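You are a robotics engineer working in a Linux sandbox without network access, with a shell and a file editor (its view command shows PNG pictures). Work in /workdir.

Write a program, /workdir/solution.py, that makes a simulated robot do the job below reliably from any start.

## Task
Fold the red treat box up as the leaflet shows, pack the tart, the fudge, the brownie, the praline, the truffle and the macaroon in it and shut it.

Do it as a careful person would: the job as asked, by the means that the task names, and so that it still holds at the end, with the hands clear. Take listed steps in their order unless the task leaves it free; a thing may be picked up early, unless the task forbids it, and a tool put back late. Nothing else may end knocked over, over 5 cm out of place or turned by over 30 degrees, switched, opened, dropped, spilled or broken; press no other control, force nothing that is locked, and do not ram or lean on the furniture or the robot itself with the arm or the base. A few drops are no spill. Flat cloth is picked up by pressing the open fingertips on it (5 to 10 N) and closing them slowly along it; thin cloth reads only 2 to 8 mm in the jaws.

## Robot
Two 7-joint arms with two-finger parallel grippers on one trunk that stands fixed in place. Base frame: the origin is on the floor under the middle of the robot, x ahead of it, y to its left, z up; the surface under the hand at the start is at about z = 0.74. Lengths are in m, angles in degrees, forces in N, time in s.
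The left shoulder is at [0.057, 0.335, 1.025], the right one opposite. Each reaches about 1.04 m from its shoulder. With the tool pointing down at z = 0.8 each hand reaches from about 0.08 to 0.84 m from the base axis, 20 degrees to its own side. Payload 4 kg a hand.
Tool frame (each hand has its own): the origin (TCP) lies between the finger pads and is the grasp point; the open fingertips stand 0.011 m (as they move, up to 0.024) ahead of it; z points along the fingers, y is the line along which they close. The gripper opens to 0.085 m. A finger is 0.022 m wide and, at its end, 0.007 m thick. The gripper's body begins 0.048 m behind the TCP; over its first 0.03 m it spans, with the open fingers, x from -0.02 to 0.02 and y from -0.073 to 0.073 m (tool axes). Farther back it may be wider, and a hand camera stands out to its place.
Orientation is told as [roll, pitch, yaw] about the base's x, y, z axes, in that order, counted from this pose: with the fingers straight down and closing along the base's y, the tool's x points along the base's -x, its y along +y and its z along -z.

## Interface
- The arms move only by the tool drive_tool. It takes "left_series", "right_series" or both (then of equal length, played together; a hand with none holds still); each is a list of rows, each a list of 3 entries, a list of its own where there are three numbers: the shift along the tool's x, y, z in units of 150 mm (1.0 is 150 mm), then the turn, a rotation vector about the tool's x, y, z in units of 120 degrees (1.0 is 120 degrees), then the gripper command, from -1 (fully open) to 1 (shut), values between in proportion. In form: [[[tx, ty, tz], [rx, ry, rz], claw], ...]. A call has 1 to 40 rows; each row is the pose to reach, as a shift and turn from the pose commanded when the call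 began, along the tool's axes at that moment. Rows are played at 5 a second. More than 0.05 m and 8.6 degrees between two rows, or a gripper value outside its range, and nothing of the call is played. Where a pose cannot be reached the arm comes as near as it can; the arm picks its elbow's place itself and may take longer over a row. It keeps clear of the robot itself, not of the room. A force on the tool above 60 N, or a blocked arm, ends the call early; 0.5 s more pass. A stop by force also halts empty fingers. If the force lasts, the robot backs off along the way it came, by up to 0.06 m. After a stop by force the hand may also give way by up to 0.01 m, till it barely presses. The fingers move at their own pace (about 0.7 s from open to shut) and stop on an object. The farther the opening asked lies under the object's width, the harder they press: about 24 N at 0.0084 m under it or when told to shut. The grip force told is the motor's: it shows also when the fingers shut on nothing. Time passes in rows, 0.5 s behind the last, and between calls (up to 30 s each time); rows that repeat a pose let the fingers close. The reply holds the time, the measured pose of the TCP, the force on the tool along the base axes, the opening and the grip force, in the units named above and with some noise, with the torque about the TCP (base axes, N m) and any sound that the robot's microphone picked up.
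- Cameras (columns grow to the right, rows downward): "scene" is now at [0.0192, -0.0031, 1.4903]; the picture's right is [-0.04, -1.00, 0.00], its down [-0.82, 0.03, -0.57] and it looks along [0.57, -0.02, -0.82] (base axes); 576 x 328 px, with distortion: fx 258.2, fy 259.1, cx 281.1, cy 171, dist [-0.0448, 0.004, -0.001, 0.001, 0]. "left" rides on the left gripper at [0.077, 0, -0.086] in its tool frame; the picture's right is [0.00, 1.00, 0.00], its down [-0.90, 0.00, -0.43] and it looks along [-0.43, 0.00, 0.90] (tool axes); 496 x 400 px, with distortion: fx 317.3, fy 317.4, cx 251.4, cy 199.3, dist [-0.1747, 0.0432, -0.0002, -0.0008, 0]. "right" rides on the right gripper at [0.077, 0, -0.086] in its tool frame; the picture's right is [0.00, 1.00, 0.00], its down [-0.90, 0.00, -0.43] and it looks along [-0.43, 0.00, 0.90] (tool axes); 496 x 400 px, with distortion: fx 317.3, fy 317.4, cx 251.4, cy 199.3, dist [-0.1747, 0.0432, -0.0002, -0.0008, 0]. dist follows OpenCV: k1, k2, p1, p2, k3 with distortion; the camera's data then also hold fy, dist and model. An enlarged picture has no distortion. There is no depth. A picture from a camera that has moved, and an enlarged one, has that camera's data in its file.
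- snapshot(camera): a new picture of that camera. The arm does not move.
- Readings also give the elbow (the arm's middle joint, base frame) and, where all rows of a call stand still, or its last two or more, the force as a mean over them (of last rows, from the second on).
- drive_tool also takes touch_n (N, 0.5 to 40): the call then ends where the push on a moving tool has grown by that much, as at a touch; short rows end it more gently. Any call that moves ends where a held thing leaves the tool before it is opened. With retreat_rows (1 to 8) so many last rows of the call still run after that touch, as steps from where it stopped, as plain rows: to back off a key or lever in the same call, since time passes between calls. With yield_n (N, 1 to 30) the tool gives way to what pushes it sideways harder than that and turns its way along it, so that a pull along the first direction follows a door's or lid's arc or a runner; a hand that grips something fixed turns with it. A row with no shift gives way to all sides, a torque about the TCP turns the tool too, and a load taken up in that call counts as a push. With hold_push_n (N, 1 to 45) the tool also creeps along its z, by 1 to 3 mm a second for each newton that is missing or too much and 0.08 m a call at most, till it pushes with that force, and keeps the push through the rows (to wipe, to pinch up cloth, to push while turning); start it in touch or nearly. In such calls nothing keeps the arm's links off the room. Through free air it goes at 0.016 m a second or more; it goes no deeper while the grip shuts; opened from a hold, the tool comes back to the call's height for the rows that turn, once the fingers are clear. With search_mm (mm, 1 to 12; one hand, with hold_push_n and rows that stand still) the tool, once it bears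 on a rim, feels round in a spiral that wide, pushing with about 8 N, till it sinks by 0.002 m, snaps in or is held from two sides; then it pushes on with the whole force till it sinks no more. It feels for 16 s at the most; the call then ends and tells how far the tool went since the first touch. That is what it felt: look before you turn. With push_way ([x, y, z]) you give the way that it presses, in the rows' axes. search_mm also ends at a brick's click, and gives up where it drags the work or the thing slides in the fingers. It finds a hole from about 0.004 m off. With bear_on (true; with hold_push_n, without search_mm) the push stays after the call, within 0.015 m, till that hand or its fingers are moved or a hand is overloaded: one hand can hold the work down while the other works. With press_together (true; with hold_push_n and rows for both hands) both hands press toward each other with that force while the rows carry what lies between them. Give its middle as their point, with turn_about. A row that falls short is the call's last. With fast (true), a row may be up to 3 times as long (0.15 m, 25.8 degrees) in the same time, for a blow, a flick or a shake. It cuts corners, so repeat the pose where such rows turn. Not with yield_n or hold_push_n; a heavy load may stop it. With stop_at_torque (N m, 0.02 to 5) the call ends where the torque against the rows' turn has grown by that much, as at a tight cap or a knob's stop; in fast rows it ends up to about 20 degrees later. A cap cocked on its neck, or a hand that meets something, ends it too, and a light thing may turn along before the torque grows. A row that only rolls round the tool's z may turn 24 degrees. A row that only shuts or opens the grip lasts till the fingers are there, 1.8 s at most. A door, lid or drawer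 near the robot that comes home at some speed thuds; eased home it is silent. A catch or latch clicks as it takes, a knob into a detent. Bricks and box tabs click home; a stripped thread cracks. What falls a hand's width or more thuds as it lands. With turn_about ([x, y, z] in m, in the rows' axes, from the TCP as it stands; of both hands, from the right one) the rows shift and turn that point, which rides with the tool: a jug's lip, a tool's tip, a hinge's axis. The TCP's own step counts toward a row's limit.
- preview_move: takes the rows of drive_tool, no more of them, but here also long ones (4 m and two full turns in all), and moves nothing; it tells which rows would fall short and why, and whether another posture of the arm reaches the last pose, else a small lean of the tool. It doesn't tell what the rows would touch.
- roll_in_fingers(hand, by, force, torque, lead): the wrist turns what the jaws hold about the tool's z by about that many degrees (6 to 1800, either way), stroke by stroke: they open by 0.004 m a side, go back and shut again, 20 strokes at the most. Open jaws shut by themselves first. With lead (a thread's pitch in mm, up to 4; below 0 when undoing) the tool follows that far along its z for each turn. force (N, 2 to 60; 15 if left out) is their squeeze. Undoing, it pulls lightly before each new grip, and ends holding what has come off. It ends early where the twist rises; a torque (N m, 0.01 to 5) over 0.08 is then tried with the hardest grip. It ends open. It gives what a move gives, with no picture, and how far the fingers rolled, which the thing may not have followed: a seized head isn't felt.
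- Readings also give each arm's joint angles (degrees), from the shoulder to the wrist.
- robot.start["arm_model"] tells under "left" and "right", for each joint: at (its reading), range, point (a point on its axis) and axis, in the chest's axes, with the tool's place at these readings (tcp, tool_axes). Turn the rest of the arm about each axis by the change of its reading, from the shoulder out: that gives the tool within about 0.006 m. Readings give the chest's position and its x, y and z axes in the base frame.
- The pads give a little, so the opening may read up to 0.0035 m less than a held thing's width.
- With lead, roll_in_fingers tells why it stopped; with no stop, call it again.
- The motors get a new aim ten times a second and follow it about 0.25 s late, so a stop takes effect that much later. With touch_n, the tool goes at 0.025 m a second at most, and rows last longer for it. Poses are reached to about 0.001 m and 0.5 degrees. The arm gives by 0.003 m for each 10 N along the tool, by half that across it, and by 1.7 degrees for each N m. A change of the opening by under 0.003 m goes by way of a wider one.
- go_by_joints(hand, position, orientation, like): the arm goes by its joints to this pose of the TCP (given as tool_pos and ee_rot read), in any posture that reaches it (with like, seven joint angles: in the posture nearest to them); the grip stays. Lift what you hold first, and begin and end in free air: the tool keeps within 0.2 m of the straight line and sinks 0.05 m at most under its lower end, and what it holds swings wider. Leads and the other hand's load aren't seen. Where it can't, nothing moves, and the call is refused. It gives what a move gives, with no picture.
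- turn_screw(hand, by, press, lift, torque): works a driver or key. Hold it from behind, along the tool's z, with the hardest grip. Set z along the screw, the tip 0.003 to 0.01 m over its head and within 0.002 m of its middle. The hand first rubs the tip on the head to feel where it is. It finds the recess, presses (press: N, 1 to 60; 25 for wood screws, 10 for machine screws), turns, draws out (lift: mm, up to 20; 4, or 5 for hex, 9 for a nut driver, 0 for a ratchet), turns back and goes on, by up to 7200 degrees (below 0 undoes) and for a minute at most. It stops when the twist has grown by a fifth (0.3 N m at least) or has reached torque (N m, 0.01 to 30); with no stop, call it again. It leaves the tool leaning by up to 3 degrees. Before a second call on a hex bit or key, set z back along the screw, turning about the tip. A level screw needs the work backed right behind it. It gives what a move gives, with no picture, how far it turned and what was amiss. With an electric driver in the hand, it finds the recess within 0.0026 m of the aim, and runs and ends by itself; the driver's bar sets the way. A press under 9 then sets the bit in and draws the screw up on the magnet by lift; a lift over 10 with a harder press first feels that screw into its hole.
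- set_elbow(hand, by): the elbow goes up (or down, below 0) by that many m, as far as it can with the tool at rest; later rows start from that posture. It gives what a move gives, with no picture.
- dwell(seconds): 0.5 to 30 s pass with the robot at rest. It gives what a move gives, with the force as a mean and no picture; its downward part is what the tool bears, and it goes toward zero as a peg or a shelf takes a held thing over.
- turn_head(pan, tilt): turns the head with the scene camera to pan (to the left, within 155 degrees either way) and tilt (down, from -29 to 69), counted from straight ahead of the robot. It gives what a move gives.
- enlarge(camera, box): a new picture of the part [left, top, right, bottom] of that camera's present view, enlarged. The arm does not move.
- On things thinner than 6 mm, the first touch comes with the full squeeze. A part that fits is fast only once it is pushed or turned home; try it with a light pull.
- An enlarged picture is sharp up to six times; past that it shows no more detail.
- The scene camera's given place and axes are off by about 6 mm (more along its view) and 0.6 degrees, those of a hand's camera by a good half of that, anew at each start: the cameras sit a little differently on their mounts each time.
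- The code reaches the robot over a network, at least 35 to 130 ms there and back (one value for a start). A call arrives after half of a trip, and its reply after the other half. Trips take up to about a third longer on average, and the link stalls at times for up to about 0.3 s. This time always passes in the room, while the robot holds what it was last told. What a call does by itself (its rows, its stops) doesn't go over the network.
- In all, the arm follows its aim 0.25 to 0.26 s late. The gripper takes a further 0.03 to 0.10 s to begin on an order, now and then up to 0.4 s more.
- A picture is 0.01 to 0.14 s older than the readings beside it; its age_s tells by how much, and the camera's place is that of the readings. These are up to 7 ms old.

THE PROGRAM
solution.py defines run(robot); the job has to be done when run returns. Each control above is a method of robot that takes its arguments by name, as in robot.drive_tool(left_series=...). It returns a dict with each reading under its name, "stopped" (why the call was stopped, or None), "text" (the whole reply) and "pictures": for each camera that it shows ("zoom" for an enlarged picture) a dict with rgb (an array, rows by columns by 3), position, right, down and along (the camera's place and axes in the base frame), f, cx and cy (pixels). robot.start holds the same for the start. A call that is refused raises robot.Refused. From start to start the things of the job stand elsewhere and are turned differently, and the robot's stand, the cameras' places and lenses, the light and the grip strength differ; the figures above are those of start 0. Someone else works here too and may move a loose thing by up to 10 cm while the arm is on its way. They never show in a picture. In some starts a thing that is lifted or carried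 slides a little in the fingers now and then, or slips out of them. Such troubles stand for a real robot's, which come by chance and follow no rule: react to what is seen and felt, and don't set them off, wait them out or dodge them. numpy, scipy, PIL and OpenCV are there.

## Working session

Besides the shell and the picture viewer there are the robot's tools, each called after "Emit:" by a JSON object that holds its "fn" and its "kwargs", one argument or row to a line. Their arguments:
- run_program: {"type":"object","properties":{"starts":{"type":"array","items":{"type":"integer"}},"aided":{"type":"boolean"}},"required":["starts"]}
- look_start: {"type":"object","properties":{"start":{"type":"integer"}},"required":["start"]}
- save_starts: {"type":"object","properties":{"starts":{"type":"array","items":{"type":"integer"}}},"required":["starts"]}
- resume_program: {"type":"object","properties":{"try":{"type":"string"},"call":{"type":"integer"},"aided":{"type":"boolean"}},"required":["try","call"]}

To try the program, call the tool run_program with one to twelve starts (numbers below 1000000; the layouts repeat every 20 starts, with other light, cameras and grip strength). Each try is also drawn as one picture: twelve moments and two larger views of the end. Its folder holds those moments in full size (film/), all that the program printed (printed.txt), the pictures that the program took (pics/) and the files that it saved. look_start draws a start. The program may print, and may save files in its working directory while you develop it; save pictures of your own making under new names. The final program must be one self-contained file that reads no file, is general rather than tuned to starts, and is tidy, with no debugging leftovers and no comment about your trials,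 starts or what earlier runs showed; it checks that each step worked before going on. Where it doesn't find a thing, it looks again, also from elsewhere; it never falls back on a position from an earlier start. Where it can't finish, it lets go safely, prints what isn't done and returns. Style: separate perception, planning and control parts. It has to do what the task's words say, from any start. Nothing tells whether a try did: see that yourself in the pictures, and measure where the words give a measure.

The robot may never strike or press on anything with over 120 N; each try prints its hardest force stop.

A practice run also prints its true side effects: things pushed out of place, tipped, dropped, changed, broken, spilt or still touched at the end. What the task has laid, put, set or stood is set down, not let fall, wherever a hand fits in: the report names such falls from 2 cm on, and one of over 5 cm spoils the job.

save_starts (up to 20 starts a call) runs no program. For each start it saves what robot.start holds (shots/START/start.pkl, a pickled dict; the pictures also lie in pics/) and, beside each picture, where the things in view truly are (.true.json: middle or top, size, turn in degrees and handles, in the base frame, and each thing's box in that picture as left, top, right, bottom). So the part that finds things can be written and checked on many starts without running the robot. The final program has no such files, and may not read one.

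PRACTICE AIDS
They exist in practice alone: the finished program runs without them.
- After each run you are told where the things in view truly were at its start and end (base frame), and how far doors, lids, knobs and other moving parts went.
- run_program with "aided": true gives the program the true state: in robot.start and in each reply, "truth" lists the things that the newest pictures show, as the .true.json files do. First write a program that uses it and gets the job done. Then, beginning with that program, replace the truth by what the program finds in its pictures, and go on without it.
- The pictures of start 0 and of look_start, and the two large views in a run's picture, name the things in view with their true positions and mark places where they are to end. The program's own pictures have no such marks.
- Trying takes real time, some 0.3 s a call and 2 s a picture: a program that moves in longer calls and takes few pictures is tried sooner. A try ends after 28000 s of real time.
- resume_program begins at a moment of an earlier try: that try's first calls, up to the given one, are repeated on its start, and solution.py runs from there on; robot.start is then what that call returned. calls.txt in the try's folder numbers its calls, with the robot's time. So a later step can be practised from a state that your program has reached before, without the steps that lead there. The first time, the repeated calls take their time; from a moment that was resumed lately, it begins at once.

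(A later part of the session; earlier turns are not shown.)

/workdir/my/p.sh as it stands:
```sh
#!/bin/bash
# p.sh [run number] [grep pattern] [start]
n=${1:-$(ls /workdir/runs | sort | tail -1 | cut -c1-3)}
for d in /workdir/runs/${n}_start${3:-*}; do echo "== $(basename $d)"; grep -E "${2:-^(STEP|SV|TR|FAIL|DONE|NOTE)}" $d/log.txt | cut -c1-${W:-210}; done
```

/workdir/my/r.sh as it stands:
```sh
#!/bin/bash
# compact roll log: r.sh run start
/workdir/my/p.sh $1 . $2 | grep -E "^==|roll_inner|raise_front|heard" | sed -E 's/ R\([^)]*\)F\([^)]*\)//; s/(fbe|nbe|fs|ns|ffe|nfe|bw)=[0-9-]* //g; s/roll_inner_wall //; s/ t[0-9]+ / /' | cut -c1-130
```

```bash
cd /workdir && cat src/c_perception.py
```

```text
# ======================================================================================
# Perception
# ======================================================================================

CAMERA_SPREAD = {"scene": (0.007, 0.7), "left": (0.004, 0.4), "right": (0.004, 0.4)}  # m, degrees
PROBE = 1.6  # pixels to either side of an edge at which its two colours are read
WORST_MISFIT = 3.4


def sample(image, pixels, outside=0.0):
    flat = np.asarray(pixels, np.float32).reshape(-1, pixels.shape[-2], 2)
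    values = cv2.remap(image, flat[..., 0], flat[..., 1], cv2.INTER_LINEAR, borderValue=outside)
    return values.reshape(pixels.shape[:-1] + image.shape[2:])


class View:
    """A picture, its camera, and the balls that stand for the arms in it."""

    def __init__(self, camera, picture, arms, error):
        self.camera, self.picture, self.arms = camera, picture, arms
        self.rgb = cv2.GaussianBlur(picture["rgb"].astype(np.float32), (0, 0), 0.6)
        red, green = self.rgb[..., 0], self.rgb[..., 1]
        self.redness, self.red_light = (red - green) / (red + green + 12), red - 1.1 * green
        self.size = vec(*self.rgb.shape[1::-1])
        self.focal = vec(picture["f"], picture.get("fy", picture["f"]))
        self.centre = vec(picture["cx"], picture["cy"])
        self.distortion = np.asarray(picture.get("dist", np.zeros(5)), float)
        self.mount(error)

    def mount(self, error):
        """Correct the camera's told place by a shift and a turn in its own axes."""
        told = np.array([self.picture[key] for key in ("right", "down", "along")]).T
        self.eye = np.array(self.picture["position"]) + told @ error[:3]
        self.axes = told @ cv2.Rodrigues(np.radians(error[3:]))[0]

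    def project(self, points):
        local = (points - self.eye) @ self.axes
        plane = np.clip(local[..., :2] / np.maximum(local[..., 2:], 1e-3), -1.5, 1.5)
        (k1, k2, p1, p2, k3), x, y = self.distortion, plane[..., 0], plane[..., 1]
        r2 = x * x + y * y
        skew = np.stack([2 * p1 * x * y + p2 * (r2 + 2 * x * x), p1 * (r2 + 2 * y * y) + 2 * p2 * x * y], axis=-1)
        return (plane * (1 + r2 * (k1 + r2 * (k2 + r2 * k3)))[..., None] + skew) * self.focal + self.centre

    def shows(self, points, margin=4):
        """Which points lie in the picture and are not hidden by an arm."""
        pixels = self.project(points)
        shown = np.all((pixels > margin) & (pixels < self.size - 1 - margin), axis=-1)
        rays = points - self.eye
        depth = np.linalg.norm(rays, axis=-1)
        for *middle, radius in self.arms:
            to_ball = np.array(middle) - self.eye
            if norm(to_ball) > radius * 1.1:
                along = rays @ to_ball / depth
                shown &= (to_ball @ to_ball - along ** 2 > radius ** 2) | (along < 0) | (along > depth + radius)
        return shown


class Edges:
    """The points on the rims of some panels at which a view should show red beside another colour."""

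    def __init__(self, view, box, names):
        self.view = view
        owner = np.concatenate([[name] * len(PANELS[name].rim) for name in names])
        flat = np.vstack([PANELS[name].rim for name in names])
        points = np.vstack([box.point(name, PANELS[name].rim) for name in names])
        ways = np.vstack([PANELS[name].rim_way @ box.places[name][0].T for name in names])
        rays = points - view.eye
        across = np.cross(rays, ways)
        slant = np.linalg.norm(across, axis=1) / np.linalg.norm(rays, axis=1)
        across *= (PROBE / view.focal[0] / np.maximum(slant, 1e-6))[:, None]
        (met_a, red_a), (met_b, red_b) = (box.cast(view.eye, rays + side * across) for side in (-0.05, 0.05))
        across *= np.where(red_a, 1, -1)[:, None]
        keep = (red_a != red_b) & ((met_a == owner) | (met_b == owner)) & (slant > 0.3) & view.shows(points)
        keep[keep] = box.cast(view.eye, (rays - 2.2 * across)[keep])[1] & ~box.cast(view.eye, (rays + 1.3 * across)[keep])[1]
        self.owner, self.flat, self.pixels = owner[keep], flat[keep], view.project(points[keep])
        run = view.project(points[keep] + ways[keep] * 0.001) - self.pixels
        normal = run[:, ::-1] * vec(1, -1) / np.linalg.norm(run, axis=1)[:, None]
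        outward = view.project(points[keep] + across[keep]) - self.pixels
        self.normal = normal * np.sign(np.sum(normal * outward, axis=1))[:, None]
        self.pixel_size = np.linalg.norm(rays[keep], axis=1) / view.focal[0]

    def __len__(self):
        return len(self.pixels)

    def _profile(self, image, offsets):
        return sample(image, self.pixels[:, None] + self.normal[:, None] * offsets[:, None])

    def _contrast(self, offsets):
        inside, outside = (self._profile(self.view.redness, offsets + side) for side in (-PROBE, PROBE))
        return np.clip((inside - 0.22) / 0.1, 0, 1) * np.clip((inside - outside - 0.04) / 0.14, 0, 1)

    def agreement(self):
        """For each point, from 0 to 1, how well the picture shows such an edge just there."""
        return self._contrast(np.zeros(1))[:, 0] if len(self) else np.zeros(0)

    def find(self, reach):
        """Keep the points that have an edge within reach (m), and note how far off it lies."""
        if not len(self):
            return self
        span = np.maximum(reach / self.pixel_size, 2.0)
        offsets = np.arange(-np.ceil(span.max()) - 1, np.ceil(span.max()) + 1.1, 0.5)
        drop = self._profile(self.view.red_light, offsets - 0.75) - self._profile(self.view.red_light, offsets + 0.75)
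        before, here, after = drop[:, :-2], drop[:, 1:-1], drop[:, 2:]
        offsets = offsets[1:-1]
        peak = (here >= before) & (here > after) & (here > 6) & (self._contrast(offsets) > 0.5)
        places = offsets + 0.25 * (after - before) / np.maximum(2 * here - before - after, 1e-6)
        places = np.where(peak & (np.abs(offsets) <= span[:, None]), places, np.inf)
        nearest = places[np.arange(len(self)), np.abs(places).argmin(axis=1)]
        keep = np.isfinite(nearest)
        self.pixels = self.pixels[keep] + self.normal[keep] * nearest[keep, None]
        self.owner, self.flat, self.normal = self.owner[keep], self.flat[keep], self.normal[keep]
        self.pixel_size = self.pixel_size[keep]
        self.groups = {name: self.owner == name for name in np.unique(self.owner)}
        return self

    def misses(self, box):
        """How many pixels each found edge lies off the model."""
        points = np.zeros((len(self), 3))
        for name, chosen in self.groups.items():
            points[chosen] = box.point(name, self.flat[chosen])
        return np.sum((self.pixels - self.view.project(points)) * self.normal, axis=1)


def fit_box(views, box, names, folds=(), errors=None, reaches=(0.008, 0.004, 0.002)):
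    """Move the model until the rims of the named panels lie on the edges in the pictures.

    The given folds may turn. With errors (by camera) the cameras' mounts are corrected in it as well.
    """
    cameras = sorted({view.camera for view in views}) if errors is not None else []
    start, values = box, np.zeros(3 + len(folds) + 6 * len(cameras))
    spread = np.concatenate([[0.01, 0.01, 4.0], [4.0] * len(folds)] + [np.repeat(CAMERA_SPREAD[c], 3) for c in cameras])

    def model(v):
        v = v * spread
        for camera, error in zip(cameras, v[3 + len(folds):].reshape(-1, 6)):
            errors[camera] = error
        for view in views if cameras else []:
            view.mount(errors[view.camera])
        frame = Frame(start.frame.origin + vec(v[0], v[1], 0), start.frame.yaw + v[2])
        return Box(frame, {**start.angles, **{name: start.angles[name] + d for name, d in zip(folds, v[3:])}})

    def residuals(v):
        trial = model(v)
        misses = np.concatenate([edges.misses(trial) for edges in found]) / softness
        return np.append(np.sign(misses) * np.sqrt(np.log1p(misses ** 2)) * softness * 0.6, v)

    for reach in reaches:
        box, softness = model(values), reach / 0.002
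        found = [edges for edges in (Edges(view, box, names).find(reach) for view in views) if len(edges)]
        if found:
            values = least_squares(residuals, values, method="lm", diff_step=None, max_nfev=12 * len(values)).x
    return model(values)


def agreement(views, box, names):
    return np.concatenate([Edges(view, box, names).agreement() for view in views])


def search_fold(views, box, name, low, high):
    """The box with one panel at the angle for which the pictures best show its rim."""
    trials = [box.folded({name: angle}) for angle in np.arange(low, high + 0.1, 1.5)]
    return max(trials, key=lambda trial: np.sum(agreement(views, trial, [name]) - 0.35))


class Plan:
    """A view redrawn as seen from straight above, true for what lies at one height."""

    def __init__(self, view, low, high, height, pixel):
        self.low, self.pixel, self.height = vec(*low), pixel, height
        x, y = np.meshgrid(*(np.arange(a, b, pixel) for a, b in zip(low, high)), indexing="ij")
        self.points = points = np.stack([x, y, np.full_like(x, height)], axis=-1)
        pixels = view.project(points)
        self.rgb, self.redness = sample(view.rgb, pixels), sample(view.redness, pixels)
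        self.shown = view.shows(points, margin=1)
        self.eye = view.eye

    def cells(self, points):
        """Columns and rows of points given in the base frame."""
        return ((np.asarray(points)[..., :2] - self.low) / self.pixel)[..., ::-1]

    def place(self, cell):
        return np.append(self.low + np.asarray(cell)[::-1] * self.pixel, self.height)

    def at_height(self, points, height):
        """Where the lines of sight through these points pass a height."""
        rays = points - self.eye
        return self.eye + rays * ((height - self.eye[2]) / np.minimum(rays[..., 2:], -0.02))

    def covered(self, *solids):
        """What convex solids, each told by its corners, cover."""
        mask = np.zeros(self.shown.shape, np.uint8)
        for corners in solids:
            cells = np.round(self.cells(self.at_height(corners, self.height)) * 16).astype(np.int32)
            cv2.fillConvexPoly(mask, cv2.convexHull(cells), 1, shift=4)
        return mask

    def silhouette(self, box):
        return self.covered(*(box.point(name, panel.corners) for name, panel in PANELS.items()))


def grown(mask, cells):
    return cv2.dilate(mask.astype(np.uint8), cv2.getStructuringElement(cv2.MORPH_ELLIPSE, (2 * cells + 1,) * 2)) > 0


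def find_box(view, box, reach, swing):
    """Look for the box's red shape within reach (m) and swing (degrees) of where it was."""
    origin, size = box.frame.origin, 0.45
    plan = Plan(view, origin[:2] - reach - size, origin[:2] + reach + size, origin[2], 0.005)
    picture = (np.clip((plan.redness - 0.26) / 0.08, -1, 1) * plan.shown).astype(np.float32)
    rim, best = int(reach / plan.pixel), (-np.inf, box)
    for yaw in wrap(box.frame.yaw + np.arange(-swing, swing, 3.0)):
        shape = plan.silhouette(Box(Frame(origin, yaw), box.angles))[rim:-rim, rim:-rim]
        template = (2.0 * shape - grown(shape, 5)).astype(np.float32)
        _, score, _, cell = cv2.minMaxLoc(cv2.matchTemplate(picture, template, cv2.TM_CCORR))
        if score > best[0]:
            shift = (vec(*cell[::-1]) - rim) * plan.pixel
            best = (score, Box(Frame(origin + vec(*shift, 0), yaw), box.angles))
    return best[1]


class Table:
    """The table top as the scene camera shows it: where it ends, and what stands on it."""

    def __init__(self, view, box):
        self.plan = plan = Plan(view, (0.1, -0.95), (1.05, 0.65), box.frame.origin[2], 0.005)
        card = plan.silhouette(box)
        beside = -plan.redness[grown(card, 8) & ~grown(card, 2) & plan.shown]
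        green = plan.shown & (-plan.redness > np.percentile(beside, 60) - 0.05)
        broad = cv2.morphologyEx((green | grown(card, 2)).astype(np.uint8), cv2.MORPH_OPEN, np.ones((9, 9)))
        labels = cv2.connectedComponents(broad)[1]
        whole = green & (labels == np.bincount(labels[card > 0]).argmax())
        self.top = cv2.fillConvexPoly(np.zeros_like(card), cv2.convexHull(cv2.findNonZero(whole.astype(np.uint8))), 1) > 0
        self.free = self.top & (green | grown(card, 2))

    def _depth(self, mask, points):
        inside, outside = (cv2.distanceTransform(m.astype(np.uint8), cv2.DIST_L2, 5) for m in (mask, ~mask))
        depth = (inside - outside - np.where(mask, 0.5, -0.5)).astype(np.float32) * self.plan.pixel
        return sample(depth, self.plan.cells(points), outside=-0.2)

    def room(self, points):
        """How far points are from anything but the box, or from the table's edge; below 0 where they are not clear."""
        return self._depth(self.free, points)

    def support(self, points):
        """How far points lie inside the table's edge."""
        return self._depth(self.top, points)


def tint(rgb):
    """Lightness, red over green and green over blue, all as logarithms."""
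    red, green, blue = np.moveaxis(np.log(rgb + 6.0), -1, 0)
    return np.stack([(red + green + blue) / 3, red - green, green - blue], axis=-1)


def hull(points):
    """The outline round points of a plan in mm, its area and its middle."""
    outline = cv2.convexHull((points[:, :2] * 1000).astype(np.float32))
    moments = cv2.moments(outline)
    return outline, moments["m00"], vec(moments["m10"], moments["m01"], 0) / moments["m00"] / 1000


class Blob:
    """A patch in a plan that is neither table nor card."""

    def __init__(self, plan, mask, colour):
        self.plan, self.tint = plan, colour
        self.outline, self.area, middle = hull(plan.points[mask])
        self.middle = middle + UP * plan.height
        self.fullness = min(1.0, mask.sum() * (plan.pixel * 1000) ** 2 / self.area / 1.03)

    def as_treat(self, treat, box):
        """How badly the patch fits a treat, and where that would stand."""
        def seen_at(place):
            return hull(self.plan.at_height(place.point(treat.shape), self.plan.height))

        def overlap(place):
            outline, area, _ = seen_at(place)
            common = cv2.intersectConvexConvex(outline, self.outline)[0]
            return common / (area + self.area - common)

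        foot = vec(*self.middle[:2], box.frame.origin[2] + CARD * box.encloses(self.middle))
        foot += (self.middle - seen_at(Frame(foot, 0))[2]) * (1, 1, 0)
        place = max((Frame(foot, yaw) for yaw in ([0] if treat.is_round else range(0, 180, 3))), key=overlap)
        return norm((self.tint - treat.tint) / (0.3, 0.1, 0.15)) + 7 * (1 - overlap(place) * self.fullness), place


def strangeness(plan, card, bare):
    """How far each cell's colour is from the table's and the card's, 1 being clearly apart; and the table's tint."""
    tints = tint(plan.rgb)
    ground = np.median(tints[bare], axis=0)
    around = cv2.medianBlur((np.where(bare, tints[..., 0], ground[0]) * 40).astype(np.uint8), 61) / 40
    from_table = np.maximum.reduce([(tints[..., 0] - np.maximum(around, ground[0])) / 0.26,
                                    (tints[..., 1] - ground[1]) / 0.13, (tints[..., 2] - ground[2]) / 0.26])
    reds = tints[plan.shown & card & (plan.redness > 0.3)]
    red = np.median(reds, axis=0) if len(reds) > 200 else ground + (0, 1.1, 0)
    from_card = np.maximum((red[1] - tints[..., 1]) / 0.33, (tints[..., 2] - red[2]) / 0.55)
    return np.minimum(np.where(grown(~card, 4), from_table, 9), np.where(grown(card, 4), from_card, 9)), ground


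def find_blobs(view, box, table, middle, reach, known):
    """Patches of a treat's size on the table or in the box, within reach (m) of a point, apart from known treats."""
    plan = Plan(view, middle[:2] - reach, middle[:2] + reach, box.frame.origin[2] + 0.011, 0.0015)
    card, support = plan.silhouette(box) > 0, table.support(plan.points)
    seen = plan.shown & (support > 0)
    bare = seen & ~grown(card, 6) & (plan.redness < 0.06)
    if bare.sum() < 200:
        return []
    strange, ground = strangeness(plan, card, bare)
    seen &= plan.covered(*(place.point(TREATS[name].shape) for name, place in known.items())) == 0
    blobs = []
    for level in (0.75, 1.0, 1.5):
        mask = (seen & (strange > level)).astype(np.uint8)
        for hole in cv2.findContours(mask, cv2.RETR_LIST, cv2.CHAIN_APPROX_SIMPLE)[0]:
            if cv2.contourArea(hole) * plan.pixel ** 2 < 0.002:
                cv2.drawContours(mask, [hole], 0, 1, cv2.FILLED)
        count, labels = cv2.connectedComponents(grown(~grown(mask == 0, 4), 4).astype(np.uint8))
        for patch in (labels == label for label in range(1, count)):
            whole = plan.shown[grown(patch, 2)].all() and patch[1:-1, 1:-1].sum() == patch.sum()
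            alone = support[patch].mean() > 0.015 and np.median(strange[grown(patch, 6) & ~grown(patch, 2)]) < 0.7
            if whole and alone and 0.0003 < patch.sum() * plan.pixel ** 2 < 0.004:
                blobs.append(Blob(plan, grown(patch, 1) & (mask > 0), tint(plan.rgb[~grown(~patch, 2)].mean(axis=0)) - ground))
    return blobs


def name_blobs(blobs, expected, box):
    """Where the treats stand that these patches can be; expected gives the last place of each, or None."""
    fits, found = [], {}
    for blob in blobs:
        for name, last in expected.items():
            misfit, place = blob.as_treat(TREATS[name], box)
            fits.append((misfit - 1.5 * (last is not None and norm(last.origin - place.origin) < 0.025), name, place))
    for misfit, name, place in sorted(fits, key=lambda fit: fit[0]):
        if misfit < WORST_MISFIT and name not in found and all(norm(place.origin - taken.origin) > 0.025 for taken in found.values()):
            found[name] = place
    return found


def red_beyond(view, box):
    """The area (m2) of card that a view shows close round the model's outline, but outside it."""
    plan = Plan(view, box.frame.origin[:2] - 0.25, box.frame.origin[:2] + 0.25, box.frame.origin[2], 0.001)
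    card = plan.silhouette(box)
    return np.sum(grown(card, 25) & ~grown(card, 4) & plan.shown & (plan.redness > 0.26)) * plan.pixel ** 2


class Eyes:
    """Takes pictures and keeps track of the box in them."""

    def __init__(self, robot, hands):
        self.robot, self.hands = robot, hands
        self.errors = {camera: np.zeros(6) for camera in CAMERA_SPREAD}
        self.wide = None

    def snap(self, camera):
        picture = self.robot.snapshot(camera=camera)["pictures"][camera]
        view = View(camera, picture, self.hands.balls(), self.errors[camera])
        self.wide = view if camera == "scene" else self.wide
        return view

    def zoom(self, points, margin=9):
        pixels = self.wide.project(points)
        low = np.clip(pixels.min(axis=0) - margin, 0, self.wide.size - 40)
        high = np.clip(pixels.max(axis=0) + margin, low + 40, self.wide.size)
        picture = self.robot.enlarge(camera="scene", box=[int(v) for v in (*low, *high)])["pictures"]["zoom"]
        return View("scene", picture, self.hands.balls(), self.errors["scene"])

    def zoom_on(self, box):
        return self.zoom(np.vstack([box.point(name, panel.corners) for name, panel in PANELS.items()]))

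    @staticmethod
    def _steady(views, box, names, reaches):
        """The box fitted by the named panels, and whether the pictures bear it out."""
        box = fit_box(views, box, names, [name for name in names if box.angles[name]], reaches=reaches)
        marks = agreement(views, box, names)
        return box, marks.sum() > 25 and marks.mean() > 0.6

    def locate(self, box, names, reach):
        """Search the table for the box."""
        box = find_box(self.snap("scene"), box, reach, 60)
        box, sure = self._steady([self.zoom_on(box)], box, names, (0.016, 0.008, 0.004, 0.002))
        if not sure:
            raise Failure("the box is not to be seen")
        return box

    def calibrate(self, views, box):
        """Find the cameras' true mounts from several views of the flat blank."""
        errors = dict(self.errors)
        box = fit_box(views, box, list(PANELS), errors=errors, reaches=(0.02, 0.012, 0.008, 0.004, 0.002, 0.002))
        if min(np.mean(np.append(agreement([view], box, list(PANELS)), 0)) for view in views) < 0.6:
            raise Failure("the cameras do not agree on where the blank is")
        self.errors = errors
        self.wide.mount(errors["scene"])
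        return box

    def survey(self, box, search, hands=()):
        """The box as it is now; search gives the range of angles of each panel that may have moved."""
        steady = [name for name in PANELS if name not in with_offspring(search)]
        views = [self.zoom_on(box)] + [self.snap(hand) for hand in hands]
        fitted, sure = self._steady(views, box, steady, (0.008, 0.004, 0.002))
        if not sure:
            fitted = self.locate(box, steady, 0.2)
            views[0] = self.zoom_on(fitted)
        for name, (low, high) in search.items():
            fitted = search_fold(views, fitted, name, low, high)
        folds = [name for name in PANELS if fitted.angles[name] or name in search]
        return fit_box(views, fitted, list(PANELS), folds, reaches=(0.003, 0.002))
```

```bash
cd /workdir && for s in 0 7 12 1 13 18; do my/r.sh 047 $s; done
```

```text
== 047_start0
  raise_front #122 L(0,125,77)F(0,2,1) | fw=68 iw=25 wt=12 box(-0,-1,-0)
  #123 L(0,83,66)F(-1,1,3)w42.7g0 | fw=90 iw=38 wt=31 box(-0,-1,-0)
  #124 L(0,85,57)F(-1,-0,5)w36.9g2 | fw=85 iw=42 wt=49 box(-0,-1,-0)
  #125 L(1,84,55)F(0,0,3)w30.4g2 | fw=89 iw=35 wt=57 box(-0,0,-0) stopped in row 2 (left hand): the held thing left the tool; the 
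  #126 L(1,85,53)F(1,-1,5)w30.3g2 | fw=88 iw=36 wt=61 box(-0,0,-0)
  #127 L(1,87,46)F(1,-0,6)w27.3g2 | fw=87 iw=38 wt=78 box(-0,0,-0)
  #128 L(1,88,41)F(2,-3,6)w24.4g2 | fw=88 iw=42 wt=87 box(-0,0,-0)
  #129 L(-1,89,30)F(2,-3,4)w24.4g2 | fw=89 iw=56 wt=95 box(-0,0,-0)
  #130 L(-2,85,13)F(-1,-2,2)w34.4g2 | fw=89 iw=56 wt=97 box(-0,0,-0)
  #131 L(1,86,9)F(-0,-3,-1)w26.7g1 | fw=89 iw=63 wt=97 box(-0,0,-0)
  #132 L(1,94,11)F(-2,4,-0)w9.0g21 | fw=90 iw=109 wt=71 box(-0,0,-0)
  #133 L(1,94,20)F(1,3,-8)w9.0g21 | fw=90 iw=108 wt=73 box(-0,0,1)
  #134 L(2,94,11)F(-8,12,27)w9.7g21 | fw=90 iw=101 wt=80 box(-0,0,1) heard: click, click
== 047_start7
  raise_front #110 L(-0,124,75)F(2,2,1) | fw=69 iw=22 wt=15 box(-0,0,0)
  #111 L(1,83,66)F(0,2,3)w42.5g0 | fw=90 iw=33 wt=36 box(-0,0,0)
  #112 L(1,84,58)F(1,-1,5)w36.7g2 | fw=87 iw=34 wt=52 box(-0,0,0)
  #113 L(0,86,54)F(0,2,4)w33.3g1 | fw=91 iw=28 wt=60 box(-0,0,0) stopped in row 2 (left hand): the held thing left the tool; the c
  #114 L(1,86,52)F(-1,-1,6)w30.8g1 | fw=90 iw=30 wt=65 box(-0,1,0)
  #115 L(1,88,48)F(1,1,3)w28.0g4 | fw=87 iw=30 wt=78 box(-0,1,0) stopped in row 2 (left hand): the held thing left the tool; the c
  #116 L(0,88,47)F(-0,1,6)w27.5g3 | fw=87 iw=30 wt=79 box(-0,1,0)
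  #117 L(1,89,42)F(-0,2,10)w22.2g3 | fw=89 iw=32 wt=97 box(-0,1,0)
  #118 L(0,88,37)F(1,-3,0)w24.7g5 | fw=88 iw=40 wt=96 box(-0,1,0) stopped in row 2 (left hand): the held thing left the tool; the 
  #119 L(1,88,37)F(0,-3,1)w24.7g6 | fw=88 iw=40 wt=96 box(-0,1,0) stopped in row 2 (left hand): the held thing left the tool; the 
  #120 L(1,83,17)F(-1,1,4)w34.6g3 | fw=89 iw=50 wt=97 box(-0,1,0)
  #121 L(1,85,13)F(1,-3,2)w28.7g1 | fw=89 iw=59 wt=96 box(-0,1,0) stopped in row 2 (left hand): the held thing left the tool; the 
  #122 L(1,87,13)F(0,1,4)w25.1g5 | fw=89 iw=63 wt=97 box(-0,1,0)
  #123 L(1,89,13)F(0,2,5)w20.3g31 | fw=89 iw=82 wt=84 box(-0,1,0)
  #124 L(1,95,13)F(2,2,3)w9.1g28 | fw=90 iw=109 wt=71 box(-0,1,0)
  #125 L(-0,95,19)F(2,3,-6)w9.1g28 | fw=90 iw=108 wt=72 box(-2,2,0)
  #126 L(-0,95,14)F(-6,10,29)w9.1g29 | fw=90 iw=106 wt=74 box(-2,2,0)
  #127 L(-0,95,13)F(-12,12,38)w9.6g28 | fw=90 iw=100 wt=81 box(-2,2,0) the left forearm leant on something, up to 30 N heard: clic
== 047_start12
  raise_front #126 L(2,125,77)F(2,2,1) | fw=67 iw=26 wt=12 box(-0,0,-0)
  #127 L(-0,82,67)F(-1,1,4)w43.0g1 | fw=90 iw=39 wt=30 box(-0,0,-0)
  #128 L(-0,84,57)F(1,-2,4)w36.8g2 | fw=86 iw=44 wt=47 box(-0,0,-0)
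  #129 L(-0,86,52)F(0,0,3)w31.2g2 | fw=87 iw=38 wt=61 box(-0,0,-0) stopped in row 2 (left hand): the held thing left the tool; the
  #130 L(-0,87,52)F(-1,-1,4)w30.8g1 | fw=86 iw=37 wt=64 box(-0,0,-0)
  #131 L(0,87,46)F(-1,-0,5)w27.4g2 | fw=87 iw=40 wt=75 box(-0,0,-0)
  #132 L(0,88,42)F(1,0,2)w24.7g5 | fw=88 iw=38 wt=89 box(-0,0,-0) stopped in row 2 (left hand): the held thing left the tool; the 
  #133 L(0,88,42)F(0,-1,4)w24.7g5 | fw=88 iw=38 wt=89 box(-0,0,-0)
  #134 L(-0,87,36)F(1,-1,0)w24.7g4 | fw=88 iw=42 wt=96 box(-0,0,-0) stopped in row 2 (left hand): the held thing left the tool; th
  #135 L(-0,87,36)F(-1,-0,4)w24.7g4 | fw=88 iw=42 wt=97 box(-0,0,-0)
  #136 L(2,82,14)F(0,-1,2)w34.7g1 | fw=89 iw=52 wt=97 box(-0,0,-0)
  #137 L(-0,86,11)F(2,-0,0)w26.3g2 | fw=89 iw=63 wt=97 box(-0,0,-0) stopped in row 2 (left hand): the held thing left the tool; th
  #138 L(1,86,11)F(-3,0,0)w26.3g2 | fw=89 iw=62 wt=97 box(-0,0,-0)
  #139 L(1,91,12)F(-1,3,2)w15.3g22 | fw=89 iw=98 wt=73 box(-0,0,-0)
  #140 L(1,94,13)F(1,2,-2)w9.3g20 | fw=90 iw=110 wt=70 box(-0,1,-0)
  #141 L(-0,95,20)F(2,4,-7)w9.3g21 | fw=90 iw=109 wt=71 box(-0,1,1)
  #142 L(1,95,12)F(-6,10,24)w9.4g20 | fw=90 iw=100 wt=80 box(-0,1,1) heard: click, click
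== 047_start1
  raise_front #127 L(0,125,75)F(-0,2,2) | fw=67 iw=27 wt=12 box(1,-0,0)
  #128 L(1,82,70)F(-1,2,4)w42.7g1 | fw=90 iw=42 wt=28 box(1,-0,0)
  #129 L(1,83,60)F(1,-1,6)w36.6g3 | fw=88 iw=53 wt=35 box(1,-0,0)
  #130 L(0,87,53)F(1,-0,6)w29.0g3 | fw=87 iw=72 wt=38 box(1,1,0)
  #131 L(-0,88,45)F(1,-1,6)w27.2g2 | fw=88 iw=89 wt=40 box(1,1,0)
  #132 L(-0,89,42)F(-0,1,7)w22.3g3 | fw=88 iw=106 wt=38 box(1,1,0)
  #133 L(-2,87,34)F(-0,-1,1)w24.5g4 | fw=89 iw=115 wt=33 box(1,1,0) stopped in row 2 (left hand): the held thing left the tool; th
  #134 L(-1,88,34)F(-3,-1,2)w22.1g2 | fw=89 iw=119 wt=33 box(1,1,0)
  #135 L(2,82,17)F(0,-2,-0)w34.1g1 | fw=89 iw=118 wt=30 box(1,1,0)
  #136 L(1,85,13)F(2,-2,0)w26.3g1 | fw=90 iw=126 wt=31 box(1,1,0)
  #137 L(0,94,11)F(3,2,-2)w9.4g39 | fw=90 iw=122 wt=57 box(1,1,0)
  #138 L(-1,94,17)F(2,3,-7)w9.4g38 | fw=90 iw=121 wt=59 box(-0,1,0)
  #139 L(-1,94,13)F(-12,18,28)w9.4g38 | fw=90 iw=120 wt=60 box(-0,1,0)
  #140 L(-1,94,13)F(-17,21,40)w9.4g39 | fw=90 iw=119 wt=60 box(1,1,0)
  #140 L(-1,94,13)F(-17,21,40)w9.4g39 | fw=90 iw=119 wt=60 box(1,1,0)
FAIL Failure('a move was refused: 46.0 is not a number from 1 to 45') roll_inner_wall:1317 <- fold_front:1324 <- dev_run:1612 J 68
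== 047_start13
  raise_front #112 L(1,126,74)F(-1,2,2) | fw=68 iw=24 wt=12 box(-2,-1,-0)
  #113 L(-0,83,67)F(-0,0,4)w42.0g0 | fw=90 iw=39 wt=30 box(-2,-1,-0)
  #114 L(-0,83,56)F(-1,-2,5)w36.6g2 | fw=86 iw=45 wt=47 box(-2,-1,-0)
  #115 L(0,87,53)F(-2,-1,9)w28.3g5 | fw=87 iw=46 wt=55 box(-1,0,-0)
  #116 L(1,87,49)F(0,1,5)w29.9g1 | fw=88 iw=46 wt=61 box(-1,0,-0) stopped in row 2 (left hand): the held thing left the tool; the 
  #117 L(1,86,46)F(0,-0,6)w27.5g1 | fw=89 iw=49 wt=67 box(-1,0,-0)
  #118 L(0,88,40)F(1,0,2)w24.0g2 | fw=87 iw=76 wt=61 box(-1,0,-0) stopped in row 2 (left hand): the held thing left the tool; the 
  #119 L(0,88,40)F(-1,-2,3)w24.0g2 | fw=87 iw=76 wt=61 box(-1,0,-0)
  #120 L(0,88,35)F(-1,-2,5)w23.6g1 | fw=88 iw=83 wt=65 box(-1,0,-0)
  #121 L(1,83,13)F(1,-2,1)w34.6g1 | fw=88 iw=87 wt=66 box(-1,0,-0)
  #122 L(0,87,11)F(0,2,1)w23.1g3 | fw=90 iw=98 wt=65 box(-1,0,-0)
  #123 L(0,93,11)F(0,8,1)w9.3g19 | fw=90 iw=115 wt=65 box(-1,0,-0)
  #124 L(-1,93,19)F(2,6,-7)w9.3g36 | fw=90 iw=116 wt=63 box(-2,0,1)
  #125 L(-0,94,13)F(-5,15,31)w9.3g36 | fw=90 iw=116 wt=64 box(-2,0,1)
  #126 L(-0,94,13)F(-7,17,39)w9.3g36 | fw=90 iw=116 wt=64 box(-1,0,1)
  #126 L(-0,94,13)F(-7,17,39)w9.3g36 | fw=90 iw=116 wt=64 box(-1,0,1)
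FAIL Failure('a move was refused: 46.0 is not a number from 1 to 45') roll_inner_wall:1317 <- fold_front:1324 <- dev_run:1612 J 93
== 047_start18
  raise_front #123 L(0,122,75)F(1,2,2) | fw=66 iw=31 wt=13 box(-1,-2,-0)
  #124 L(1,83,68)F(-0,0,5)w42.8g1 | fw=90 iw=46 wt=21 box(-1,-2,-0)
  #125 L(1,86,55)F(-0,0,4)w37.3g1 | fw=83 iw=77 wt=22 box(-1,-2,-0)
  #126 L(0,87,51)F(1,0,4)w31.8g4 | fw=82 iw=90 wt=20 box(-1,-2,-0)
  #127 L(0,87,47)F(2,1,2)w27.4g2 | fw=85 iw=103 wt=18 box(-1,-2,-0) stopped in row 2 (left hand): the held thing left the tool; th
  #128 L(0,88,47)F(1,1,5)w27.4g2 | fw=84 iw=104 wt=18 box(-1,-2,-0)
  #129 L(0,87,43)F(2,0,1)w24.4g3 | fw=86 iw=114 wt=17 box(-1,-2,-0) stopped in row 2 (left hand): the held thing left the tool; th
  #130 L(0,87,43)F(0,-1,5)w24.4g3 | fw=86 iw=114 wt=17 box(-1,-2,-0)
  #131 L(-1,85,35)F(1,-3,0)w24.4g2 | fw=88 iw=126 wt=16 box(-1,-2,-0) stopped in row 2 (left hand): the held thing left the tool; 
  #132 L(-2,86,37)F(1,-3,0)w24.0g2 | fw=88 iw=125 wt=16 box(-1,-1,-0) stopped in row 2 (left hand): the held thing left the tool; 
  #133 L(-0,81,16)F(-1,-2,2)w34.4g2 | fw=89 iw=131 wt=16 box(-1,-1,-0)
  #134 L(-1,83,11)F(0,-4,0)w27.4g3 | fw=90 iw=135 wt=19 box(-1,-1,-0)
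  #135 L(-2,91,7)F(0,-6,0)w18.9g20 | fw=91 iw=130 wt=37 box(-1,2,-0)
  #136 L(-2,94,7)F(1,-8,-3)w14.2g11 | fw=91 iw=126 wt=46 box(-2,3,1)
  #137 L(-2,97,9)F(1,-10,-4)w9.5g18 | fw=90 iw=122 wt=57 box(-2,3,1)
  #138 L(3,97,24)F(4,-6,-11)w9.8g18 | fw=90 iw=120 wt=59 box(-3,5,1)
  #139 L(4,98,14)F(-10,8,26)w9.5g18 | fw=90 iw=120 wt=60 box(-3,5,1)
  #140 L(5,98,12)F(-12,10,37)w9.5g18 | fw=90 iw=111 wt=69 box(-3,5,1)
  #140 L(5,98,12)F(-12,10,37)w9.5g18 | fw=90 iw=111 wt=69 box(-3,5,1)
FAIL Failure('a move was refused: 46.0 is not a number from 1 to 45') roll_inner_wall:1317 <- fold_front:1324 <- dev_run:1612 J 81
```

```bash
cd /workdir && for s in 0 7 12; do echo "== $s"; sed -n '/STEP shut_lid/,$p' runs/047_start$s/log.txt | sed -E 's/(fbe|nbe|ffe|nfe)=/\1=/g; s/ (fw|iw|wt)=[0-9-]*//g' | cut -c1-230; done
```

```text
== 0
STEP shut_lid #306 t500 at 526,-101,740 -0.8 J 32,55,-30,51,25,79,-56 -44,55,-13,76,-19,72,-47
SV49 #307 moved(0,-0,0.0) err(-2,0,-0.2) bw=30? fbe=84 ffe=90 fs=90 fwg=83? flap=79 lid=1? nbe=84? nfe=93? ns=89 nwg=84? ag 0.87/314 pics 1 cpu 0.5
  shut_lid #308 t503 L(0,106,40)F(-0,-1,0) R(3,-389,59)F(1,0,-0) | ffe=90 fs=90 flap=78 ns=89 box(-2,0,-0)
  shut_lid #309 t507 L(-0,106,40)F(0,1,0) R(-1,-68,137)F(1,-1,0) | ffe=90 fwg=84 flap=78 lid=22 nwg=84 box(-2,1,-0)
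  shut_lid #310 t510 L(-0,107,40)F(-0,4,1) R(7,-61,99)F(-3,-19,40) | bw=91 fbe=102 ffe=90 fwg=80 lid=39 box(-2,2,1)
FAIL Failure('the right hand did not get where it was sent') shut_lid:1503 <- dev_run:1612 J -9,57,-48,95,23,30,-37 -18,42,-23,101,-32,43,-65
== 7
STEP shut_lid #296 t473 at 393,-156,740 0.9 J 41,48,-30,66,24,71,-71 -69,54,-34,88,2,69,-49
SV49 #297 moved(0,0,0.0) err(-2,1,0.1) bw=30? fbe=86 ffe=90 fs=91 fwg=83? flap=79 lid=1? nbe=87? nfe=90? ns=90 nwg=84? ag 0.91/321 pics 1 cpu 0.6
  shut_lid #298 t476 L(1,105,41)F(-1,-0,-1) R(-1,-387,60)F(-0,0,-1) | ffe=90 fs=90 flap=78 nfe=90 ns=90 box(-2,0,0)
  shut_lid #299 t480 L(1,105,41)F(-1,1,0) R(-1,-68,136)F(0,-1,2) | ffe=90 fwg=83 lid=24 nfe=90 nwg=84 box(-2,0,0)
  shut_lid #300 t482 L(0,106,41)F(1,2,-1) R(3,-57,108)F(0,-2,4) | bw=91 ffe=90 fwg=79 lid=39 nfe=90 box(-1,1,0) stops so far: 1, the hardest at 62 N stopped in row 9 (right hand): the force on the tool passed its limit at 62 N (th
FAIL Failure('stopped in row 9 (right hand): the force on the tool passed its limit at 62 N (the readings are from after the stop); the commanded pose is now the measured one') shut_lid:1503 <- dev_run:1612 J 2,49,-47,116,48,12,-7
== 12
STEP shut_lid #333 t553 at 520,-64,740 -0.4 J 24,53,-40,60,32,77,-59 -38,52,-7,82,-25,69,-43
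SV51 #334 moved(0,-0,0.1) err(-1,0,0.3) bw=31? fbe=83 ffe=90 fs=89 fwg=84? flap=75 lid=0? nbe=84? nfe=91? ns=89 nwg=85?/80 ag 0.91/310 pics 1 cpu 0.5
  shut_lid #335 t556 L(1,108,43)F(0,-1,0) R(3,-389,58)F(-1,1,-1) | ffe=90 fs=89 flap=74 ns=89 box(-1,0,0)
  shut_lid #336 t559 L(0,108,43)F(-0,1,-0) R(-1,-66,138)F(2,-2,-0) | ffe=90 fwg=84 flap=74 lid=24 nwg=85 box(-1,1,0)
  shut_lid #337 t562 L(0,108,43)F(1,1,0) R(1,-52,82)F(0,-0,4) | bw=90 fbe=90 ffe=90 flap=74 lid=62 box(-1,1,0)
  shut_lid #338 t564 L(1,86,64)F(0,2,-0) R(1,-52,82)F(1,-1,4) | bw=90 fbe=90 ffe=90 flap=95 lid=62 box(-1,1,0)
  shut_lid #339 t565 L(1,86,64)F(0,2,-1) R(1,-49,73)F(-1,-4,11) | bw=90 fbe=90 ffe=90 flap=118 lid=75 box(-1,1,0)
  shut_lid #340 t566 L(-2,158,79)F(-1,-0,0) R(1,-48,70)F(2,-2,5) | bw=90 fbe=90 flap=96 lid=80 nbe=90 box(-1,1,0)
  shut_lid #341 t568 L(-1,158,79)F(0,0,-0) R(-1,-47,68)F(1,-1,6) | bw=90 fbe=90 flap=95 lid=83 nbe=90 box(-2,2,-1)
  press #342 t569 L(-1,158,79)F(-0,0,1) R(-0,-47,68)F(0,0,2) | bw=90 fbe=90 flap=95 lid=83 nbe=90 box(-2,2,-1)
  shut_lid #343 t571 L(-1,158,79)F(1,0,-1) R(-1,54,75)F(-0,0,1) | ffe=90 fwg=88 flap=94 lid=85 nwg=88 box(-2,2,-1)
  shut_lid #344 t573 L(-1,158,79)F(1,-1,1) R(-2,55,59)F(-0,-0,3) | ffe=90 fwg=88 flap=89 lid=92 nwg=88 box(-2,2,-1)
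  shut_lid #345 t578 L(-1,158,79)F(-1,0,0) R(-2,55,59)F(-1,1,3) | ffe=90 fwg=88 flap=89 lid=92 nwg=88 box(-2,2,-1)
  let_go #346 t579 L(-1,158,79)F(-0,-1,0) R(-2,53,88)F(-0,-1,-0) | ffe=90 fwg=88 flap=89 lid=92 nwg=88 box(-2,2,-1)
  shut_lid #347 t583 L(-119,355,272)F(-0,-1,0) R(-156,-488,268)F(0,-0,0) | ffe=90 flap=89 lid=92 ns=90 nwg=88 box(-2,2,-1)
SV52 #348 moved(-2,2,-0.3) err(0,1,-0.4) bw=91? fbe=90? ffe=90 fs=90? ft=90? fwg=90? flap=90 floor=90?/99 lid=91 nbe=90? nfe=90? ns=90 nt=90? nwg=90/80 ag 0.93/172 pics 1 cpu 0.4
NOTE red beyond 0.0
STEP END #349 t583 at 519,-63,740 -0.6 J -50,19,-73,100,19,75,-27 -47,11,-13,97,2,72,34
DONE t583 at 519,-63,740 -0.6
```

```bash
cd /workdir && for s in 1 2 4 18 7 0; do echo "== $s"; sed -n '/STEP fold_front/,/raise_front/p' runs/047_start$s/log.txt | grep -E "pry|raise_front" | sed -E 's/ R\([^)]*\)F\([^)]*\)//; s/(fbe|nbe|fs|ns|ffe|nfe|bw)=[0-9-]* //g' | awk 'NR%5==4 || /raise/' | cut -c1-130; done
```

```text
== 1
  pry #124 t196 L(1,224,40)F(1,0,0) | iw=14 wt=3 box(2,-1,-0)
  raise_front #127 t202 L(0,125,75)F(-0,2,2) | fw=67 iw=27 wt=12 box(1,-0,0)
== 2
  pry #143 t212 L(-2,223,39)F(-0,1,-0) | iw=13 wt=4 box(2,-1,-0)
  raise_front #146 t218 L(1,126,75)F(-1,2,2) | fw=67 iw=25 wt=13 box(-0,-1,0)
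== 4
  pry #117 t178 L(1,224,39)F(-0,0,0) | iw=15 wt=3 box(1,0,0)
  raise_front #120 t184 L(-1,124,76)F(-0,1,1) | fw=69 iw=27 wt=11 box(0,0,0)
== 18
  pry #120 t191 L(1,225,41)F(-1,-0,-1) | iw=16 wt=4 box(-0,-2,-0)
  raise_front #123 t198 L(0,122,75)F(1,2,2) | fw=66 iw=31 wt=13 box(-1,-2,-0)
== 7
  pry #107 t165 L(-3,224,41)F(0,0,1) | iw=11 wt=4 box(1,-0,0)
  raise_front #110 t171 L(-0,124,75)F(2,2,1) | fw=69 iw=22 wt=15 box(-0,0,0)
== 0
  pry #119 t188 L(-0,223,38)F(-0,-1,-1) | iw=13 wt=3 box(0,-1,-0)
  raise_front #122 t194 L(0,125,77)F(0,2,1) | fw=68 iw=25 wt=12 box(-0,-1,-0)
```

```bash
cd /workdir && ls runs/047_start0 runs/047_start0/film | head -100; ls runs/047_start0/pics | tail -5; for s in 0 7 12 19; do grep -E "^SV" runs/047_start$s/log.txt | sed -n '/wg=/p' | head -6 | sed -E 's/ bw=[^ ]*//; s/(fbe|nbe|ffe|nfe|fw|iw|wt)=[^ ]* //g' | cut -c1-150; done
```

```text
runs/047_start0:
calls.txt
film
film.png
log.txt
pics
printed.txt
solution.py
states.txt
sv01.pkl
sv02.pkl
sv03.pkl
sv04.pkl
sv05.pkl
sv06.pkl
sv07.pkl
sv08.pkl
sv09.pkl
sv10.pkl
sv11.pkl
sv12.pkl
sv13.pkl
sv14.pkl
sv15.pkl
sv16.pkl
sv17.pkl
sv18.pkl
sv19.pkl
sv20.pkl
sv21.pkl
sv22.pkl
sv23.pkl
sv25.pkl
sv28.pkl
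sv31.pkl
sv34.pkl
sv37.pkl
sv40.pkl
sv49.pkl
tr24.pkl
tr26.pkl
tr27.pkl
tr29.pkl
tr30.pkl
tr32.pkl
tr33.pkl
tr35.pkl
tr36.pkl
tr38.pkl
tr39.pkl
tr41.pkl
tr42.pkl
tr43.pkl
tr44.pkl
tr45.pkl
tr46.pkl
tr47.pkl
tr48.pkl

runs/047_start0/film:
00_0s.png
01_24s.png
02_53s.png
03_72s.png
04_100s.png
05_126s.png
06_169s.png
07_209s.png
08_260s.png
09_326s.png
10_419s.png
11_510s.png
345_left.png
347_left.json
347_left.png
349_zoom.json
349_zoom.png
SV15 #161 moved(-0,0,0.0) err(-2,-0,0.0) fs=90? ns=90 nwg=18 ag 0.81/203 pics 2 cpu 0.5
SV16 #167 moved(-0,0,0.1) err(-2,-0,-0.1) fs=90? ns=90 nwg=84 ag 0.87/271 pics 2 cpu 0.8
SV17 #179 moved(0,-0,-0.3) err(-1,-0,0.2) fs=90? fwg=18 ns=90 nwg=84 ag 0.83/300 pics 2 cpu 0.5
SV18 #185 moved(0,-0,-0.0) err(-1,-0,0.2) fs=90? fwg=84 ns=90 nwg=84 ag 0.85/315 pics 2 cpu 0.8
SV19 #197 moved(0,-0,0.0) err(-1,0,0.2) fs=90? fwg=83 flap=19 ns=90 nwg=83 ag 0.87/288 pics 2 cpu 0.6
SV20 #204 moved(0,-0,-0.0) err(-1,0,0.2) fs=90? fwg=83 flap=83 ns=90 nwg=84 ag 0.88/311 pics 2 cpu 0.8
SV15 #152 moved(-1,0,-0.1) err(-1,1,0.2) fs=90? ns=90 nwg=18 ag 0.87/217 pics 2 cpu 0.6
SV16 #158 moved(0,-0,0.3) err(-1,1,-0.0) fs=90? ns=90 nwg=83 ag 0.82/282 pics 2 cpu 1.0
SV17 #168 moved(0,-0,-0.2) err(-1,1,0.1) fs=90? fwg=19 ns=90 nwg=84 ag 0.93/298 pics 2 cpu 0.5
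SV18 #175 moved(0,-0,-0.1) err(-1,1,0.2) fs=90? fwg=85 ns=90 nwg=84 ag 0.90/316 pics 2 cpu 0.8
SV19 #187 moved(0,-0,0.1) err(-1,1,0.1) fs=90? fwg=83 flap=18 ns=90 nwg=84 ag 0.90/284 pics 2 cpu 0.6
SV20 #194 moved(0,-0,0.0) err(-1,1,0.1) fs=90? fwg=87/83 flap=83 ns=90 nwg=84 ag 0.89/309 pics 2 cpu 0.9
SV15 #169 moved(-0,-0,0.1) err(-0,1,-0.2) fs=90? ns=90 nwg=16 ag 0.83/199 pics 2 cpu 0.5
SV16 #176 moved(-0,0,0.0) err(0,0,-0.3) fs=90? ns=90 nwg=85 ag 0.90/262 pics 2 cpu 0.8
SV17 #187 moved(0,-0,0.0) err(-0,1,-0.3) fs=91? fwg=14 ns=90 nwg=85 ag 0.88/296 pics 2 cpu 0.5
SV18 #193 moved(0,0,-0.0) err(-1,0,-0.3) fs=90? fwg=84 ns=90 nwg=85 ag 0.88/313 pics 2 cpu 0.8
SV19 #205 moved(-0,0,-0.0) err(-1,0,-0.2) fs=90? fwg=83 flap=22 ns=90 nwg=85 ag 0.87/282 pics 2 cpu 0.6
SV20 #211 moved(0,-0,0.0) err(-1,0,-0.3) fs=90? fwg=84 flap=83 ns=90 nwg=85 ag 0.87/310 pics 2 cpu 0.9
SV15 #158 moved(-1,-1,-0.0) err(-1,1,0.3) fs=90? ns=90 nwg=17 ag 0.87/211 pics 2 cpu 0.5
SV16 #164 moved(0,-0,0.1) err(-1,1,0.2) fs=90? ns=90 nwg=84 ag 0.89/275 pics 2 cpu 0.8
SV17 #175 moved(0,0,-0.1) err(-2,0,0.3) fs=90? fwg=18 ns=90 nwg=84 ag 0.87/288 pics 2 cpu 0.6
SV18 #181 moved(0,-0,-0.0) err(-2,1,0.3) fs=90? fwg=84 ns=90 nwg=84 ag 0.86/310 pics 2 cpu 0.8
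SV19 #192 moved(0,-0,0.0) err(-2,1,0.2) fs=90? fwg=84 flap=13/18 ns=90 nwg=84 ag 0.86/281 pics 2 cpu 0.5
SV20 #198 moved(-0,-0,-0.0) err(-2,1,0.3) fs=90? fwg=85 flap=85 ns=90 nwg=84 ag 0.88/302 pics 2 cpu 1.0
```

View /workdir/runs/047_start0/film/11_510s.png

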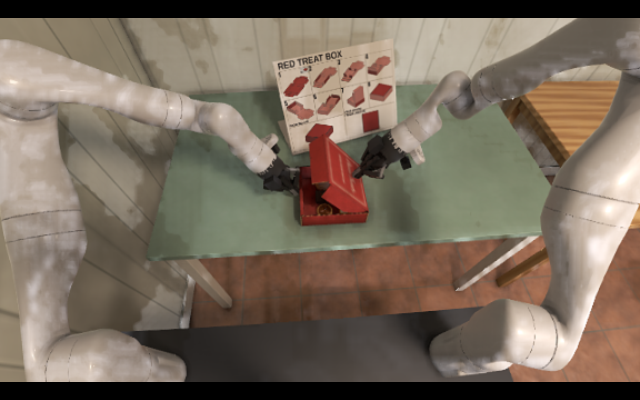

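```bash
cd /workdir && for s in 0 7 12 19; do echo == $s; sed -n '/STEP fold_wings/,/STEP raise_back/p' runs/047_start$s/log.txt | grep -E "crease|settle" | sed -E 's/L\([^)]*\)F\([^)]*\)//; s/(fbe|nbe|ffe|nfe|fw|iw|wt|fs|ns)=[^ ]* //g' | cut -c1-110 | head -9; done
```

```text
== 0
  crease #162 t252  R(-73,-290,25)F(-2,-1,4) | nwg=137 box(-2,-0,0)
  settle #163 t252  R(-71,-290,22)F(-1,0,4) | nwg=144 box(-2,-0,0)
  crease #164 t258  R(-71,-290,22)F(-1,0,3) | nwg=144 box(-2,-0,0)
  crease #165 t260  R(-137,-289,88)F(-0,-0,1) | nwg=84 box(-2,-0,0)
  crease #180 t281  R(74,-291,26)F(3,-0,3) | fwg=136 nwg=84 box(-1,-0,0)
  settle #181 t282  R(72,-291,23)F(2,-0,3) | fwg=142 nwg=84 box(-1,-0,0)
  crease #182 t287  R(71,-291,23)F(2,-2,4) | fwg=143 nwg=84 box(-1,-0,0)
  crease #183 t289  R(137,-288,86)F(1,-0,-1) | fwg=84 nwg=84 box(-1,-0,0)
  crease #198 t310  R(0,-321,25)F(0,-1,2) | fwg=84 flap=138 nwg=84 box(-1,0,0)
== 7
  crease #153 t228  R(-74,-290,23)F(-3,-1,4) | nwg=140 box(-1,1,0)
  settle #154 t229  R(-72,-290,22)F(-4,0,3) | nwg=143 box(-1,1,0)
  crease #155 t235  R(-72,-290,22)F(-2,-1,2) | nwg=144 box(-1,1,0)
  crease #156 t237  R(-134,-292,91)F(-0,1,0) | nwg=84 box(-1,1,0)
  crease #169 t254  R(74,-289,25)F(3,0,4) | fwg=135 nwg=84 box(-1,1,0)
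  settle #170 t255  R(71,-289,22)F(2,1,4) | fwg=143 nwg=84 box(-1,1,0)
  settle #171 t256  R(71,-290,22)F(3,2,3) | fwg=142 nwg=84 box(-1,1,0)
  crease #172 t262  R(71,-290,22)F(3,2,3) | fwg=142 nwg=84 box(-0,1,0)
  crease #173 t264  R(137,-293,88)F(0,-1,-0) | fwg=83 nwg=84 box(-0,1,0)
== 12
  crease #170 t262  R(-74,-291,23)F(-4,1,3) | nwg=140 box(-0,1,-0)
  settle #171 t263  R(-72,-291,23)F(-5,-1,2) | nwg=142 box(-0,1,-0)
  settle #172 t264  R(-72,-290,23)F(-4,-3,3) | nwg=144 box(-0,1,-0)
  crease #173 t270  R(-71,-290,23)F(-3,-1,3) | nwg=144 box(-0,1,-0)
  crease #174 t272  R(-135,-289,88)F(-0,0,-0) | nwg=85 box(-0,1,-0)
  crease #188 t291  R(74,-289,25)F(2,1,4) | fwg=138 nwg=85 box(-0,1,-0)
  settle #189 t292  R(72,-289,22)F(2,2,4) | fwg=143 nwg=85 box(-0,1,-0)
  crease #190 t298  R(71,-290,22)F(1,2,5) | fwg=144 nwg=85 box(-0,1,-0)
  crease #191 t299  R(139,-292,87)F(1,0,0) | fwg=84 nwg=85 box(-0,1,-0)
== 19
  crease #159 t250  R(-73,-290,23)F(-2,0,4) | nwg=141 box(-1,1,0)
  settle #160 t251  R(-72,-290,22)F(-3,-0,3) | nwg=143 box(-1,1,0)
  crease #161 t257  R(-72,-290,22)F(-3,0,2) | nwg=144 box(-1,1,0)
  crease #162 t259  R(-135,-290,90)F(-1,-0,0) | nwg=84 box(-1,1,0)
  crease #176 t280  R(73,-289,26)F(3,1,3) | fwg=136 nwg=84 box(-2,0,0)
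  settle #177 t281  R(71,-290,23)F(1,2,5) | fwg=143 nwg=84 box(-2,0,0)
  crease #178 t287  R(71,-290,22)F(2,1,4) | fwg=144 nwg=84 box(-2,0,0)
  crease #179 t290  R(136,-290,87)F(1,-0,0) | fwg=84 nwg=84 box(-2,0,0)
  crease #193 t311  R(0,-320,25)F(2,-2,2) | fwg=84 flap=138 nwg=84 box(-2,1,0)
```

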